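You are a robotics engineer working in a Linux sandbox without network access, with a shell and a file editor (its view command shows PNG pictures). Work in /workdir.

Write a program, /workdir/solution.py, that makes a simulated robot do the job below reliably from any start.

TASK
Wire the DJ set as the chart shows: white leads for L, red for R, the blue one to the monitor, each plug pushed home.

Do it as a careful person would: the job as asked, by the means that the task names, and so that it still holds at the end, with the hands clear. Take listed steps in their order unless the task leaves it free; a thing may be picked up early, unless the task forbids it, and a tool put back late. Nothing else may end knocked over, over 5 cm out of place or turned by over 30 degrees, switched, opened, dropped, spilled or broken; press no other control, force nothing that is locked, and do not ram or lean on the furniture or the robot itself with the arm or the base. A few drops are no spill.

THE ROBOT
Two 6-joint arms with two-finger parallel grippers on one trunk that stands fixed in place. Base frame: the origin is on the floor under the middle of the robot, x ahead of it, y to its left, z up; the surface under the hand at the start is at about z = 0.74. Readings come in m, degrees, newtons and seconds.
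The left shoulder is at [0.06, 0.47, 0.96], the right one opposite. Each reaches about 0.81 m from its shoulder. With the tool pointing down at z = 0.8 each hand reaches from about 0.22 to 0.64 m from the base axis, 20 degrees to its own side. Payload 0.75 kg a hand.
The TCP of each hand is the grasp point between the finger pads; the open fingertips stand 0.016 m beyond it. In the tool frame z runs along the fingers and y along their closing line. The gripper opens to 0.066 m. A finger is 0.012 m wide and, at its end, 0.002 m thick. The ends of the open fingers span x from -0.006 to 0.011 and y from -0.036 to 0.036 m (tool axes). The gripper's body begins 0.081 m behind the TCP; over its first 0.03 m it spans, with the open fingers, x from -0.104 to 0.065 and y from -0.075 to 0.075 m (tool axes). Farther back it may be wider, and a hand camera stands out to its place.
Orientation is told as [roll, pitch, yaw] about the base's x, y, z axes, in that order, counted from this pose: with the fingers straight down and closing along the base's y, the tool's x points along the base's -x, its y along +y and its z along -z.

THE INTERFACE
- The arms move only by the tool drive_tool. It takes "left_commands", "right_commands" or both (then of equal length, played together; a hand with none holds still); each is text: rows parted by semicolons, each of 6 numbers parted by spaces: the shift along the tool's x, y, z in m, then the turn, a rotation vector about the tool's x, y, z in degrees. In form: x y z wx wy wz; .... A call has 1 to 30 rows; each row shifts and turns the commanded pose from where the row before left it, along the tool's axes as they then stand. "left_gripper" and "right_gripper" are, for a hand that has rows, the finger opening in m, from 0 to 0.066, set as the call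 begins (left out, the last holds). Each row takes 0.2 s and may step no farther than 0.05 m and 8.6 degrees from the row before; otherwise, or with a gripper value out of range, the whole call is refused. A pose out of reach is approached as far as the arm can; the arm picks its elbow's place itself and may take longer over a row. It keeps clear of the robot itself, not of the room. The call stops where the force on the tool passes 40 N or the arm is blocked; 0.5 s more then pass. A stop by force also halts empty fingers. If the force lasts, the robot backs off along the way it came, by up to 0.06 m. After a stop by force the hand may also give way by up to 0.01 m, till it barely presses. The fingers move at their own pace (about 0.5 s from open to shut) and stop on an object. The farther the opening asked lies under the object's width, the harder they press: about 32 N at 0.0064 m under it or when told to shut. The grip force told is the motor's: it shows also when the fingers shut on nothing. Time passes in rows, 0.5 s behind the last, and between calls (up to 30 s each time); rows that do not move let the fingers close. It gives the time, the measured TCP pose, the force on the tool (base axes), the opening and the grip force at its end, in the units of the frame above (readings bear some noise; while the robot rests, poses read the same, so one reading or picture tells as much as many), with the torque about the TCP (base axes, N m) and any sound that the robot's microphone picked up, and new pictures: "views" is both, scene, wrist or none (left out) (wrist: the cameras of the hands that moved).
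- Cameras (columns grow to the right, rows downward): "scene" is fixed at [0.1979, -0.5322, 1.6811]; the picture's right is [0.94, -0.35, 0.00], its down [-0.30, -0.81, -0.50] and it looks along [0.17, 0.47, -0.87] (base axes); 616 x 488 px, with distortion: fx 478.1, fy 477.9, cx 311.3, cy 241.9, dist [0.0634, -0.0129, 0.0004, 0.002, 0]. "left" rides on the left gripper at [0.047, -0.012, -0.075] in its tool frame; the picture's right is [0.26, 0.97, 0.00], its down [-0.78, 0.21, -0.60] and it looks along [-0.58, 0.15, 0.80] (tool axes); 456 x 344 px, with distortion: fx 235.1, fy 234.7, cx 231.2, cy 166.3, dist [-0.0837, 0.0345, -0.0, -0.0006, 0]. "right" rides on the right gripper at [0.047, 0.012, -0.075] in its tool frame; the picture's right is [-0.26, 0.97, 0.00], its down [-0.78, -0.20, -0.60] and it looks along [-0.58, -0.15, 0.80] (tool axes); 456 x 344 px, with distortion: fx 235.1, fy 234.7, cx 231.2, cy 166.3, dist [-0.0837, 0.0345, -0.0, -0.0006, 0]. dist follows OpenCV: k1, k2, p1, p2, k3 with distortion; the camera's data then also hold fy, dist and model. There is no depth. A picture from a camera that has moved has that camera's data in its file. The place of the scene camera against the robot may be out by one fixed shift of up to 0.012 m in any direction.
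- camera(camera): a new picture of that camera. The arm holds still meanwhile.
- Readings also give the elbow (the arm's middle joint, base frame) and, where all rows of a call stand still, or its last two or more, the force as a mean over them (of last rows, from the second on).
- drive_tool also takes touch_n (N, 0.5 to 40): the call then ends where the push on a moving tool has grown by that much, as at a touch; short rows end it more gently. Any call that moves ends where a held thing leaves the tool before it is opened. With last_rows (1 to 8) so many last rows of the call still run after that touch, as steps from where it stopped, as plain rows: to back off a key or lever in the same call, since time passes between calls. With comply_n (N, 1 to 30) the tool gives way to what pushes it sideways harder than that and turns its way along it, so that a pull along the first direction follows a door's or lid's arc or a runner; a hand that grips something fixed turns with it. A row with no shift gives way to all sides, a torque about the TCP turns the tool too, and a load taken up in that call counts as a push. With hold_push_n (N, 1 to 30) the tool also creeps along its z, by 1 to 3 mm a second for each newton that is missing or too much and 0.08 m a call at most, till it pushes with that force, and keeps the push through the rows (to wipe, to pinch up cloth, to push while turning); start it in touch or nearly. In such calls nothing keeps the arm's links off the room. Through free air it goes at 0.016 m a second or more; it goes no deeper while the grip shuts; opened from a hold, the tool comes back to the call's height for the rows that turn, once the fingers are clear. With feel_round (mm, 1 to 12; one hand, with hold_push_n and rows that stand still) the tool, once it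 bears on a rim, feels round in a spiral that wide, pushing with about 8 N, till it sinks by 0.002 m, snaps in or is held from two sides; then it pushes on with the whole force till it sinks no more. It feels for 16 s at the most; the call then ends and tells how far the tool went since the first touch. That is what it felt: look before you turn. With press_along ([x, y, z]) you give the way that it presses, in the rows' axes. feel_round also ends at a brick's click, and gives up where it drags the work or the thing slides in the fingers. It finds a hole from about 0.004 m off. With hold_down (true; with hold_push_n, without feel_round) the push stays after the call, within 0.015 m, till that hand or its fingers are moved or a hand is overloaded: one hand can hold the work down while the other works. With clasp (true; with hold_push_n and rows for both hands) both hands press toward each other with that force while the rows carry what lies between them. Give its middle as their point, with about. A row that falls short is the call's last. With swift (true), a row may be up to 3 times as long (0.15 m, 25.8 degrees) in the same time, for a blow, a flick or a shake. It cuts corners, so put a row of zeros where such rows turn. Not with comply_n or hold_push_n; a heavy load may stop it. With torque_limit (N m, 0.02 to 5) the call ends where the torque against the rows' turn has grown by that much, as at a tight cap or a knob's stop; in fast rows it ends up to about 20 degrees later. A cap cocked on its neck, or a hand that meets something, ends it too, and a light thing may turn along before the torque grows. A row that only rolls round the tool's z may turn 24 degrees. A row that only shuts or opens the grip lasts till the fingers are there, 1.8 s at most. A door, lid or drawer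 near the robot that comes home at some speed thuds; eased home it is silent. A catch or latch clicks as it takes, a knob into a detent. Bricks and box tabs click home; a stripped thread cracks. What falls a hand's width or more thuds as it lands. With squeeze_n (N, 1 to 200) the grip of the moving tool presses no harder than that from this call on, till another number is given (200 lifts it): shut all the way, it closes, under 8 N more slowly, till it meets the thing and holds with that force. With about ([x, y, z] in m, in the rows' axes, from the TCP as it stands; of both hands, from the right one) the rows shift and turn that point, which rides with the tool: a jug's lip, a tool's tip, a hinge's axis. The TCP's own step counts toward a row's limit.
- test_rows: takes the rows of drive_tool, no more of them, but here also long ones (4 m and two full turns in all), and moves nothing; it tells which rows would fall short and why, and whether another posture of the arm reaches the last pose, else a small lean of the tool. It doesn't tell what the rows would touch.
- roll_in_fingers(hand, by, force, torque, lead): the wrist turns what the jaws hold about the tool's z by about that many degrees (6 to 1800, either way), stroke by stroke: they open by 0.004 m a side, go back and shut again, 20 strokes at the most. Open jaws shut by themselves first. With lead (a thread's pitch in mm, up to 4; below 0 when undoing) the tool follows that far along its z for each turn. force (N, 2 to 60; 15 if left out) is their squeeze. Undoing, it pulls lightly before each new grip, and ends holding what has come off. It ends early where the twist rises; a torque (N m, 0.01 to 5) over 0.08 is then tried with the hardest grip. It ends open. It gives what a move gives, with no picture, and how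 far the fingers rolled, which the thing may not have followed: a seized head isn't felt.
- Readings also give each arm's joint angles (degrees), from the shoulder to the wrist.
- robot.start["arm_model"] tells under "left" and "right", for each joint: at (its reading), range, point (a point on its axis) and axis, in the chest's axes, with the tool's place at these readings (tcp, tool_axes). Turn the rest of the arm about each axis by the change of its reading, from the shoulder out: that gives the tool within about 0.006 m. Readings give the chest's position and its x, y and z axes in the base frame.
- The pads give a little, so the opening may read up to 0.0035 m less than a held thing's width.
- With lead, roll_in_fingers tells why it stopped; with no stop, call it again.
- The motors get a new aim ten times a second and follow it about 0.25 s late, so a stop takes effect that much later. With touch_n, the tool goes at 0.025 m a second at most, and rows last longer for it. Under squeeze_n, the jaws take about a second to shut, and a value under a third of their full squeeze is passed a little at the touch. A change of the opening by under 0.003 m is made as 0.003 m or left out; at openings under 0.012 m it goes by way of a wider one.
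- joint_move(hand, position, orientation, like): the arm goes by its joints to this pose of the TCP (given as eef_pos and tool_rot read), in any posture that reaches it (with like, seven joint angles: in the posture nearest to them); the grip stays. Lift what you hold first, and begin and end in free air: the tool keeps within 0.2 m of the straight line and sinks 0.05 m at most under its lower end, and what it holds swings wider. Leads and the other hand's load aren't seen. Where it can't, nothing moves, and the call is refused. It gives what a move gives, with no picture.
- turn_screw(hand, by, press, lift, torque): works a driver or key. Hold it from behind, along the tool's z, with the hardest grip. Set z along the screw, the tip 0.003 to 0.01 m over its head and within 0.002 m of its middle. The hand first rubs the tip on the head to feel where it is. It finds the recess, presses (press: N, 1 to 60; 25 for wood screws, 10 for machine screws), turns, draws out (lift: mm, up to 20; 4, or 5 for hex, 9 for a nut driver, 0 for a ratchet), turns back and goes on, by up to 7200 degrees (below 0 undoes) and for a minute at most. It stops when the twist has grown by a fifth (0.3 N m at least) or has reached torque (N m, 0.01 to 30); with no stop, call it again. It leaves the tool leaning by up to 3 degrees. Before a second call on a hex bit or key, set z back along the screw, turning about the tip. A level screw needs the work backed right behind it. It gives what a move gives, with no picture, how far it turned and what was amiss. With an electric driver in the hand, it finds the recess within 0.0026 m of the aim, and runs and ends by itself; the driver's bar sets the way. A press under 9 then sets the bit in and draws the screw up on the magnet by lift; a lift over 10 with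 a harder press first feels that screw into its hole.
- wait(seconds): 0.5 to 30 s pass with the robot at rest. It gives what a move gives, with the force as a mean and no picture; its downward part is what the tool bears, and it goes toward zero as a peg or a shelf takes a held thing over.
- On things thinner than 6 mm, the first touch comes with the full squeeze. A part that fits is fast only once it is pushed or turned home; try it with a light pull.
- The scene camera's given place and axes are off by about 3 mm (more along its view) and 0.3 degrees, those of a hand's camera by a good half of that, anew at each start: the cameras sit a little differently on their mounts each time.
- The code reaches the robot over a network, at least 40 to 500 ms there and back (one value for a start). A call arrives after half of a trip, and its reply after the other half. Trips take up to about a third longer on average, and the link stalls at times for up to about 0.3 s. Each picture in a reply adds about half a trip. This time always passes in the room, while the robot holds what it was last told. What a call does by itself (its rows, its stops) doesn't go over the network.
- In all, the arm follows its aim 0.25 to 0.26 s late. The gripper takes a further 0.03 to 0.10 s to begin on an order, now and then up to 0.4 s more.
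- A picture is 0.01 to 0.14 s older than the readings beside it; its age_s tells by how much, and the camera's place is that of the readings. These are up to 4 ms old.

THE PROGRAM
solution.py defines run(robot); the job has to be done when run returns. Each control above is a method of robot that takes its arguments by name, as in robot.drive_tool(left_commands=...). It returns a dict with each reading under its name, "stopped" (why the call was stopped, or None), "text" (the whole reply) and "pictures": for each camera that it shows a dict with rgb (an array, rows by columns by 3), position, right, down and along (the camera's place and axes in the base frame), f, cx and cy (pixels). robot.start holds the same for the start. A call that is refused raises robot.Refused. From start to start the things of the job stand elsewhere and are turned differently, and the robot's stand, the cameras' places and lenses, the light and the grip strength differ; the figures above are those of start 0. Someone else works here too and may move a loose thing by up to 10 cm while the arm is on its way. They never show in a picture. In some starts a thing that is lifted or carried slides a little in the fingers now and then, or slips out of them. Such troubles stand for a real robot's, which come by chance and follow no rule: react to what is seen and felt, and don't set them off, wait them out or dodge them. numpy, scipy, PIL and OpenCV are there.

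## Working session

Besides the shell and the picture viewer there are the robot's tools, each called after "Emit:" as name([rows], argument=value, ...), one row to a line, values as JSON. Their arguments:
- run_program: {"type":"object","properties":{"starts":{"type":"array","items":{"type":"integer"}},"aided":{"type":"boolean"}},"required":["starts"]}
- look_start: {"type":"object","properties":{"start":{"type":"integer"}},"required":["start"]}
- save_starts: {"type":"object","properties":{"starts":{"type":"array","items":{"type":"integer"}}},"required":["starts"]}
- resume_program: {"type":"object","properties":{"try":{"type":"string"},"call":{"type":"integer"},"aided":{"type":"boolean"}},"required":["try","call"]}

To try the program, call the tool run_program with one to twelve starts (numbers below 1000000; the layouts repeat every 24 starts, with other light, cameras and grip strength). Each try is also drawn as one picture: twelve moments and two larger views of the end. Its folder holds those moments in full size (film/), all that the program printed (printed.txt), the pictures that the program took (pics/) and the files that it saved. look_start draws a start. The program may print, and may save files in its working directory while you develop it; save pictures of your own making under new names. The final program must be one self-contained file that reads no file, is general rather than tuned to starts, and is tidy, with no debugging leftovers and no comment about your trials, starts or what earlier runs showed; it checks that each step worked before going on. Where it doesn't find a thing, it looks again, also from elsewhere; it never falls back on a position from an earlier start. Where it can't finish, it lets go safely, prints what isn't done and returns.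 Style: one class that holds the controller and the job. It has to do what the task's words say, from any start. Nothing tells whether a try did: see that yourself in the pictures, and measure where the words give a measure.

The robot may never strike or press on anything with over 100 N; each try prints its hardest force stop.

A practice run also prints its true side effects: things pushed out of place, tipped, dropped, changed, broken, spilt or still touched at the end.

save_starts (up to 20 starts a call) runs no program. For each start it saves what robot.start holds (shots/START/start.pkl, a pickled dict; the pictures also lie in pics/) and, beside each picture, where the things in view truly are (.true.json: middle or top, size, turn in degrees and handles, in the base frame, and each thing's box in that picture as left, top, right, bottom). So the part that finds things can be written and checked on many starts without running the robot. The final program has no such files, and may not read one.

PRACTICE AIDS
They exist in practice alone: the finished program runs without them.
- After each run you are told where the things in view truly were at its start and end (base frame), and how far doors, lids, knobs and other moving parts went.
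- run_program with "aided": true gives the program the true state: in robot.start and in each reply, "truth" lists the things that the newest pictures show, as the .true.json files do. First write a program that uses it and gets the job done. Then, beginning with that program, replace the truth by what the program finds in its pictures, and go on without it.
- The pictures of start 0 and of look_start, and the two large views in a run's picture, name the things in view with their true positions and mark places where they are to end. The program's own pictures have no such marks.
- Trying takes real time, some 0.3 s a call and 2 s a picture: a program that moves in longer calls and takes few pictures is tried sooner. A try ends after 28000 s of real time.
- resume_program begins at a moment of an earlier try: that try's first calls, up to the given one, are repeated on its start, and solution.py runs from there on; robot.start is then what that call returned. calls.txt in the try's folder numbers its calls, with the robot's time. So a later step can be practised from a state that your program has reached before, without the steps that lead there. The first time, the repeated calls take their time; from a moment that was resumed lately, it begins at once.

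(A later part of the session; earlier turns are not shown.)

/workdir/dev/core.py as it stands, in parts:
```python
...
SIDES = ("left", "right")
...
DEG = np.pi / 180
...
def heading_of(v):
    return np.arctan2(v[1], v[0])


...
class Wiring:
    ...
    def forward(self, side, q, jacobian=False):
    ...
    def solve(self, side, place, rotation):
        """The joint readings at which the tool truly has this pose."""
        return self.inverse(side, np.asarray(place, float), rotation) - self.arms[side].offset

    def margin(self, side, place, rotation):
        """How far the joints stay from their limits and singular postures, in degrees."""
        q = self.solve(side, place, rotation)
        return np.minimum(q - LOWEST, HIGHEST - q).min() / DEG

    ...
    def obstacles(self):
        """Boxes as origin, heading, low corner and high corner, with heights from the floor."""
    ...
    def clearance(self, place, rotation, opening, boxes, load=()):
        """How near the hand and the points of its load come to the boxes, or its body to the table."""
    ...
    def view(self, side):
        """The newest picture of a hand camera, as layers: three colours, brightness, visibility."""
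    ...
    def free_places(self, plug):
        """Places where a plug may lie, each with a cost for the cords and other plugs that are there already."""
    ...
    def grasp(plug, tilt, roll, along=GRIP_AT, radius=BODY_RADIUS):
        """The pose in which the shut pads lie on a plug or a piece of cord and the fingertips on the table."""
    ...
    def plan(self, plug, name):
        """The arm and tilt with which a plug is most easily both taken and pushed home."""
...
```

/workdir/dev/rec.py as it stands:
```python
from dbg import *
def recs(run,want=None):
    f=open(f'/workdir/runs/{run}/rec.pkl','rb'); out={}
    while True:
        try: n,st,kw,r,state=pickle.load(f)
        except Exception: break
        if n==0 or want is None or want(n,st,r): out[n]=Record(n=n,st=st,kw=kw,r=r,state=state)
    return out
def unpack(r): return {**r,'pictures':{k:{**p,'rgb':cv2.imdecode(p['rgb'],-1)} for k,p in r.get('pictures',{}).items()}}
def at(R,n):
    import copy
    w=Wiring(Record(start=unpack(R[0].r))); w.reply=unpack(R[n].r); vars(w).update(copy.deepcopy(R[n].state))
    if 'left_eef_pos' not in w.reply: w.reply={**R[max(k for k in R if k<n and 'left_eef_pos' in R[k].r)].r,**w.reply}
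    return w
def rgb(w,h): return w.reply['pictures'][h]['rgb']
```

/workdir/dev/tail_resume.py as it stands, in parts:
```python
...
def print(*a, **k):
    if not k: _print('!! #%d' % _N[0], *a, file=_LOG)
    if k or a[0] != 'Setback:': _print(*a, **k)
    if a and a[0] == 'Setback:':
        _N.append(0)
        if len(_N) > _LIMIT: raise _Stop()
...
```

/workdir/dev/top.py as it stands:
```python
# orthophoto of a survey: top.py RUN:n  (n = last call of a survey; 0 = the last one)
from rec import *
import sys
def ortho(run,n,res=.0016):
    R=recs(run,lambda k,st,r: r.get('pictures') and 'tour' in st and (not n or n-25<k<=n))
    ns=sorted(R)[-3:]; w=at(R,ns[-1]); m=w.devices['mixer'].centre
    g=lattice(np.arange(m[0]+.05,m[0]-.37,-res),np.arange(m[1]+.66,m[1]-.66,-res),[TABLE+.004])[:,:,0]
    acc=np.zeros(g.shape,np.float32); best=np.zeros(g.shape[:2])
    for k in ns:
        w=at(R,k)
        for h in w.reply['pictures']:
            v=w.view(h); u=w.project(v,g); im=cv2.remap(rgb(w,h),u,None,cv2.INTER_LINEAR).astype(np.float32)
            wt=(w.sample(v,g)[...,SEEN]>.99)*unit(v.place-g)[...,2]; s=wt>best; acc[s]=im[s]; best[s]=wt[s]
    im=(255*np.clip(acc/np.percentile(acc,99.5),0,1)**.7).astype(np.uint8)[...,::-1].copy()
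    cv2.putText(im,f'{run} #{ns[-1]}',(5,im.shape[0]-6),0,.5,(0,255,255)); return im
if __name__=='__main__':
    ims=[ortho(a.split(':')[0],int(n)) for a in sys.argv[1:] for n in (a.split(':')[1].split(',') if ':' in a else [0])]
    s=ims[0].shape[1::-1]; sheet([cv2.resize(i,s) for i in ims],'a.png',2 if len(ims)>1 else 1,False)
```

View /workdir/v/a.png

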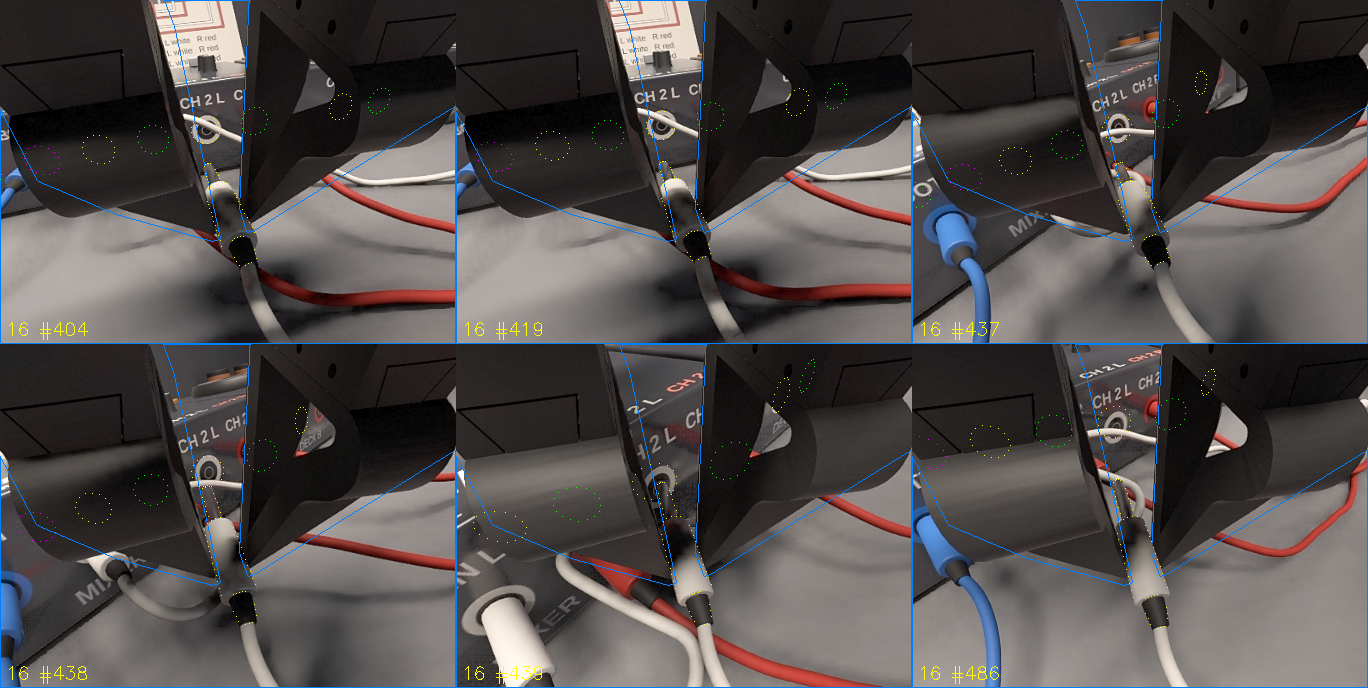

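```bash
cd /workdir/dev; python3 top.py 029_start16:243,300,327,340,370,397,431,493
```

```text
(no output)
```

View /workdir/v/a.png

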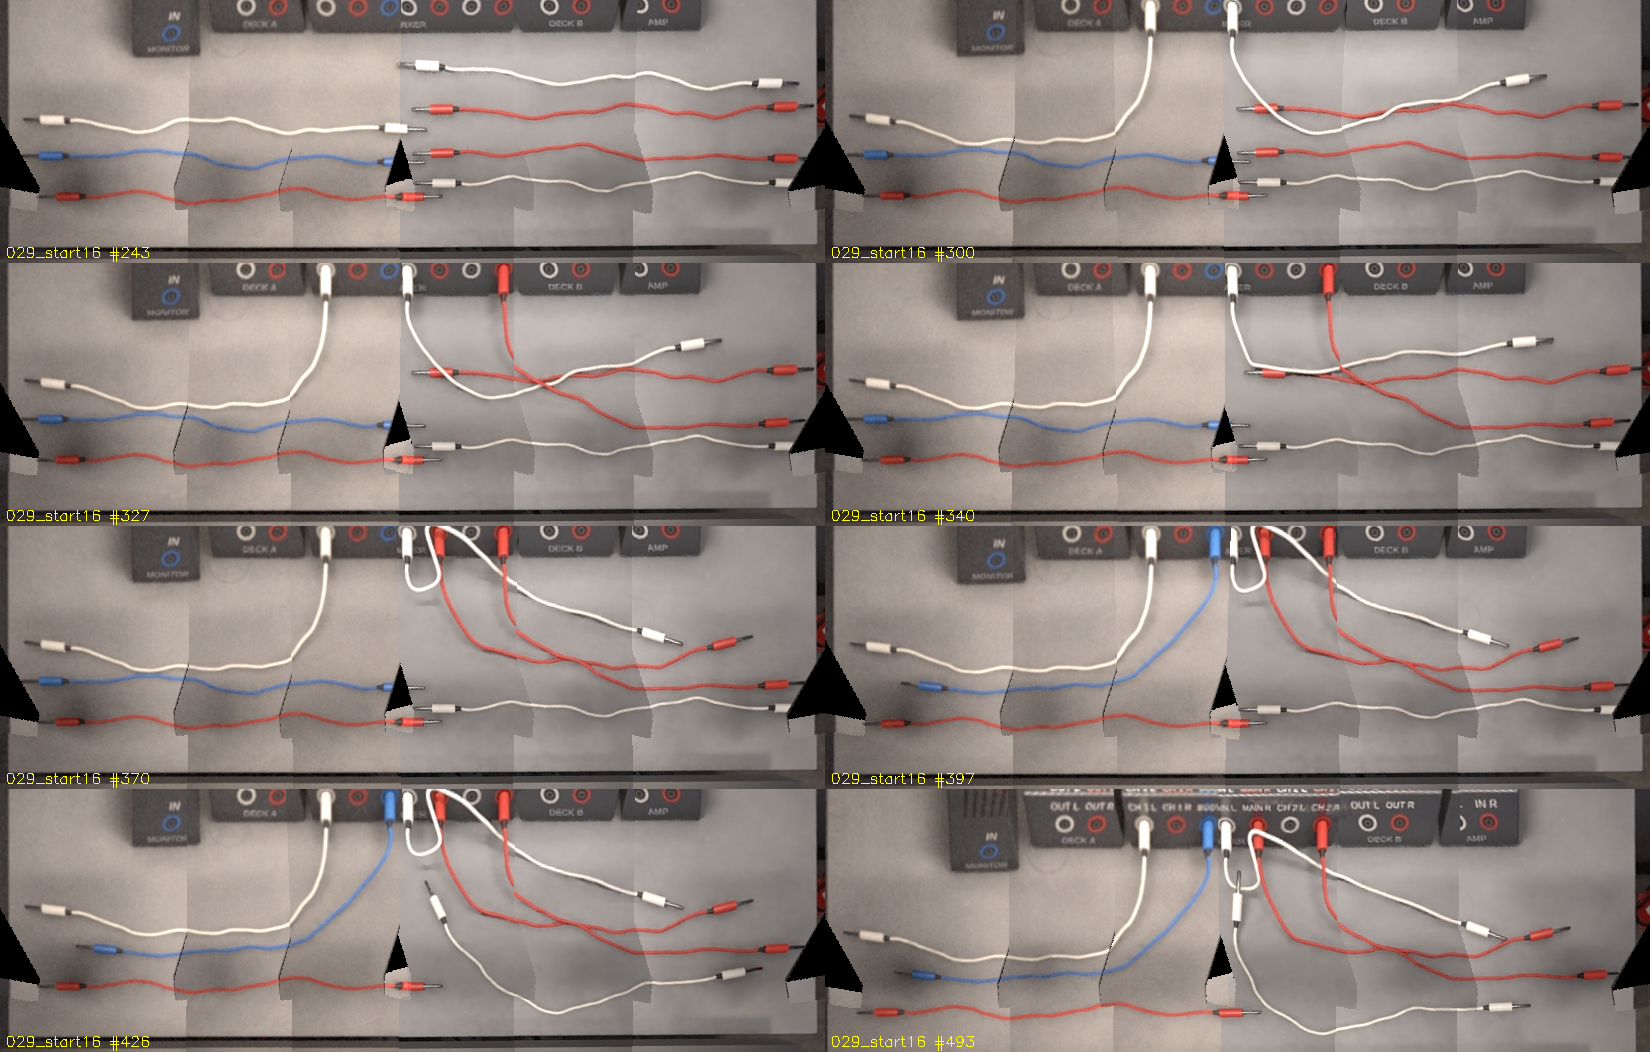

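```bash
cd /workdir/dev; cat > t29.py <<'EOF'
from rec import *
R=recs('029_start12',lambda n,st,r: n in (11,12)); w=at(R,12); p=w.plugs['DECK A OUT R']; print(p.centre,heading_of(p.axis)/DEG, w.devices['mixer'].centre, [w.arms[s].offset/DEG for s in SIDES], w.arms['left'].shoulder)
boxes=w.obstacles()
for side in ('left',):
  for tilt in (-20,0,15,30,45):
    row=[]
    for roll in (-50,-40,-30,-20,-10,0,10,20,30,40,50):
        g=w.grasp(p,tilt*DEG,roll*DEG); poses=[(q,g.rotation) for q in (g.place,g.place+g.rise*.03,g.hover)]
        read=w.forward(side,w.solve(side,*poses[0]))
        row.append('%d:m%.0f c%.0f r%.0f'%(roll,min(w.margin(side,*q) for q in poses),1e3*min(w.clearance(*q,.026,boxes) for q in poses),1e3*w.clearance(*read,.026,boxes[:1])))
    print(side,tilt,' | '.join(row))
R=recs('029_start21',lambda n,st,r: 255<n<272); w=at(R,261); w.overview=[at(R,n).view(h) for n in (259,260,261) for h in SIDES]
p=w.plugs['AMP IN L']; print(p.centre)
for place,cr in w.free_places(p):
    if place[1]<-.52 and place[0]>.37:
        print(place.round(3),round(cr,2),round(w.plan(Record(centre=place,axis=-Y),p.socket).ease,2),end=' | ')
EOF
OMP_NUM_THREADS=1 python3 t29.py; grep -B12 -A6 "STOP" ../runs/029_start13/log.txt | grep -v "err\|NOTE\|tour" | cut -c1-170 | head -44;  grep -B10 -A2 "STOP" ../runs/029_start15/log.txt | grep -v "err\|NOTE\|tour" | cut -c1-170
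```

```text
[0.2  0.22 0.75] 93.01790400060366 [0.48 0.02 0.78] [array([-2.51,  0.21, -0.23,  4.19,  0.08, -2.85]), array([ 0.32, -0.07,  0.46,  1.49, -4.7 ,  2.12])] [0.06 0.47 0.96]
left -20 -50:m-1 c-20 r-20 | -40:m7 c-20 r-20 | -30:m-2 c-20 r-20 | -20:m-16 c-20 r-20 | -10:m-54 c-20 r-20 | 0:m1 c-20 r-20 | 10:m12 c-17 r-20 | 20:m23 c-8 r-16 | 30:m34 c2 r-7 | 40:m37 c11 r0 | 50:m31 c3 r3
left 0 -50:m2 c-20 r-20 | -40:m9 c-20 r-20 | -30:m17 c-20 r-20 | -20:m15 c-20 r-20 | -10:m-11 c-20 r-20 | 0:m13 c-20 r-20 | 10:m24 c-15 r-20 | 20:m34 c-5 r-11 | 30:m40 c5 r-3 | 40:m35 c13 r5 | 50:m28 c12 r11
left 15 -50:m5 c-20 r-20 | -40:m11 c-20 r-20 | -30:m18 c-20 r-20 | -20:m9 c-20 r-20 | -10:m-11 c-20 r-20 | 0:m5 c-20 r-19 | 10:m19 c-14 r-18 | 20:m29 c-5 r-8 | 30:m35 c3 r-2 | 40:m30 c12 r7 | 50:m24 c8 r8
left 30 -50:m9 c-20 r-20 | -40:m14 c-20 r-20 | -30:m19 c-20 r-20 | -20:m6 c-20 r-20 | -10:m-11 c-20 r-20 | 0:m1 c-20 r-20 | 10:m13 c-14 r-19 | 20:m23 c-5 r-12 | 30:m29 c1 r-4 | 40:m24 c10 r6 | 50:m19 c-1 r1
left 45 -50:m14 c-20 r-20 | -40:m18 c-20 r-20 | -30:m16 c-20 r-20 | -20:m5 c-20 r-20 | -10:m-11 c-20 r-20 | 0:m-1 c-20 r-20 | 10:m10 c-20 r-19 | 20:m19 c-19 r-20 | 30:m21 c-10 r-17 | 40:m16 c0 r-7 | 50:m10 c-13 r-10
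[ 0.44 -0.53  0.75]
[ 0.44 -0.63  0.75] 0.6 0.89 | [ 0.44 -0.6   0.75] 0.58 0.89 | [ 0.44 -0.58  0.75] 0.4 0.89 | [ 0.44 -0.56  0.75] 0.32 0.84 | [ 0.44 -0.53  0.75] 0.11 0.84 | [ 0.42 -0.63  0.75] 0.6 0.89 | [ 0.42 -0.6   0.75] 0.6 0.89 | [ 0.42 -0.58  0.75] 0.53 0.89 | [ 0.42 -0.56  0.75] 0.54 0.89 | [ 0.42 -0.53  0.75] 0.57 0.89 | [ 0.4  -0.63  0.75] 0.6 0.89 | [ 0.4  -0.6   0.75] 0.53 0.89 | [ 0.4  -0.58  0.75] 0.5 0.89 | [ 0.4  -0.56  0.75] 0.51 0.89 | [ 0.4  -0.53  0.75] 0.55 0.89 | [ 0.38 -0.63  0.75] 0.6 0.89 | [ 0.38 -0.6   0.75] 0.6 0.89 | [ 0.38 -0.58  0.75] 0.46 0.89 | [ 0.38 -0.56  0.75] 0.57 0.89 | [ 0.38 -0.53  0.75] 0.6 0.89 | == PAIRS MON:312,224,90 aL:387,218,91 aR:198,134,103 1L:398,-331,-89 1R:217,-412,-94 BOO:313,-325,-90 mL:459,201,100 mR:424,303,98 2L:250,319,93 2R:349,206,91 bL:271,-227
== NEXT #18 aR:198,134,103 draw missing
#19 t87.2 draw_out>take>pick>travel>move r[ 244.1 -492.6  999. ] F[ 4 -2  2] o65.9   
#20 t91.5 draw_out>take>pick>travel>move l[254.6 121.9 823.5] F[ 2 -2  2] o40.0 PIC  
  spot [-5. 26.] True
#21 t93.3 draw_out>take>pick>move l[222.8 139.  789.7] F[ 4 -6 -4] o25.9 PIC  
#22 t95.5 draw_out>take>pick>feel l[212.9 132.6 770.4] F[ 4  0 10] o25.8   
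#23 t96.9 draw_out>take>pick>grip l[211.9 132.4 769.4] F[1 1 9] o12.0   
#24 t99.4 draw_out>take>pick>lift>move l[255.8  92.1 815.2] F[-1  1 -2] o12.0 PIC  
  held True [ 4.1 -0.6 18.2] tilt 30.7 yaw -0.1 tip [-36.6  -0.7  42.3] share 0.87
#25 t103.5 draw_out>lay_down>travel>move l[254.3 225.5 819.1] F[0 0 0] o0.0  HEARD thud STOP stopped in row 7 (left hand): the held thing left the tool; the commanded pos
!! #25 Setback: a plug slipped out of the left hand
#26 t105.1 let_go>move l[235.7 223.7 865.2] F[ 4 -4 -2] o0.0   
#27 t106.0 let_go>anchor l[234.5 223.9 865.5] F[ 2 -3  0] o0.0   
--
== NEXT #377 mL:401,-85,94 ease 0.93,mR:0.4 missing
#378 t960.6 pick>travel>move l[ 231.5  422.6 1001.8] F[ 5 -1  1] o65.9   
#379 t964.9 pick>travel>move r[ 403.  -105.   827.4] F[-4 -4  1] o39.7 PIC  
  spot [-1. 26.] True
#380 t966.7 pick>move r[400.8 -80.8 786.2] F[-3 -4  2] o25.6 PIC  
#381 t968.9 pick>feel r[408.2 -77.8 769.7] F[-3 -5 11] o25.3   
#382 t970.3 pick>feel r[408.1 -76.9 769.4] F[ 3 -1 15] o25.6   
#383 t972.0 pick>feel r[406.6 -76.6 769.2] F[ 1  0 16] o25.6   
#384 t973.4 pick>grip r[405.7 -77.1 768. ] F[ 3  0 13] o11.5   
#385 t975.1 pick>lift>move r[ 405.9 -112.1  769.8] F[-2 -2 -1] o0.0 PIC  STOP stopped in row 3 (right hand): the held thing left the tool; the commanded pose is now the m
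!! #385 Setback: a plug slipped out of the right hand
#386 t976.9 let_go>move r[ 390.4 -110.3  821.6] F[ 4  4 -4] o0.0   
#387 t977.7 let_go>anchor r[ 386.5 -112.3  818.7] F[ 2  2 -1] o0.0   
#12 t70.2 draw_out>take>pick>travel>move l[ 239.3  433.7 1000.7] F[ 5 -2 -1] o66.1   
#13 t75.7 draw_out>take>pick>travel>move r[ 255.5 -123.4  819.5] F[-4 -5  2] o39.9 PIC  
  spot [ 5. 26.] True
#14 t78.2 draw_out>take>pick>move r[ 215.9 -133.5  784.6] F[ 4  5 -3] o25.8 PIC  
#15 t80.7 draw_out>take>pick>feel r[ 212.  -124.4  766.5] F[ -2 -10  12] o25.8   
#16 t82.3 draw_out>take>pick>grip r[ 210.4 -122.1  766.3] F[-3 -6 10] o11.4   
#17 t85.0 draw_out>take>pick>lift>move r[ 267.4 -102.   811.2] F[ 0  0 -4] o11.0 PIC  
  held True [12.9  1.  11.3] tilt 30.1 yaw 0.5 tip [-28.1   1.4  35. ] share 0.79
#18 t89.8 draw_out>lay_down>travel>move r[ 257.  -381.   782.2] F[-1  0  2] o11.0   
#19 t91.9 draw_out>lay_down>feel r[ 265.3 -380.1  768.5] F[2 3 6] o0.0   STOP stopped in row 5 (right hand): the held thing left the tool; the commanded pose is now the m
!! #19 Setback: stopped in row 5 (right hand): the held thing left the tool; the commanded pose is now the measured one
#20 t93.8 let_go>move r[ 246.  -377.9  809.5] F[ 4  2 -4] o0.0   
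```

```bash
cd /workdir/dev; grep -v "err\|NOTE\|tour" ../runs/017_start12/log.txt | cut -c1-260 | sed -n 1,200p | grep -A14 "NEXT.* aR:19\|NEXT.*:19[0-9]," | head -60; ls ../runs/029_start12/film | head -20
```

```text
00_0s.png
01_16s.png
02_26s.png
03_41s.png
04_77s.png
05_90s.png
06_97s.png
07_109s.png
08_134s.png
09_159s.png
10_170s.png
11_189s.png
```

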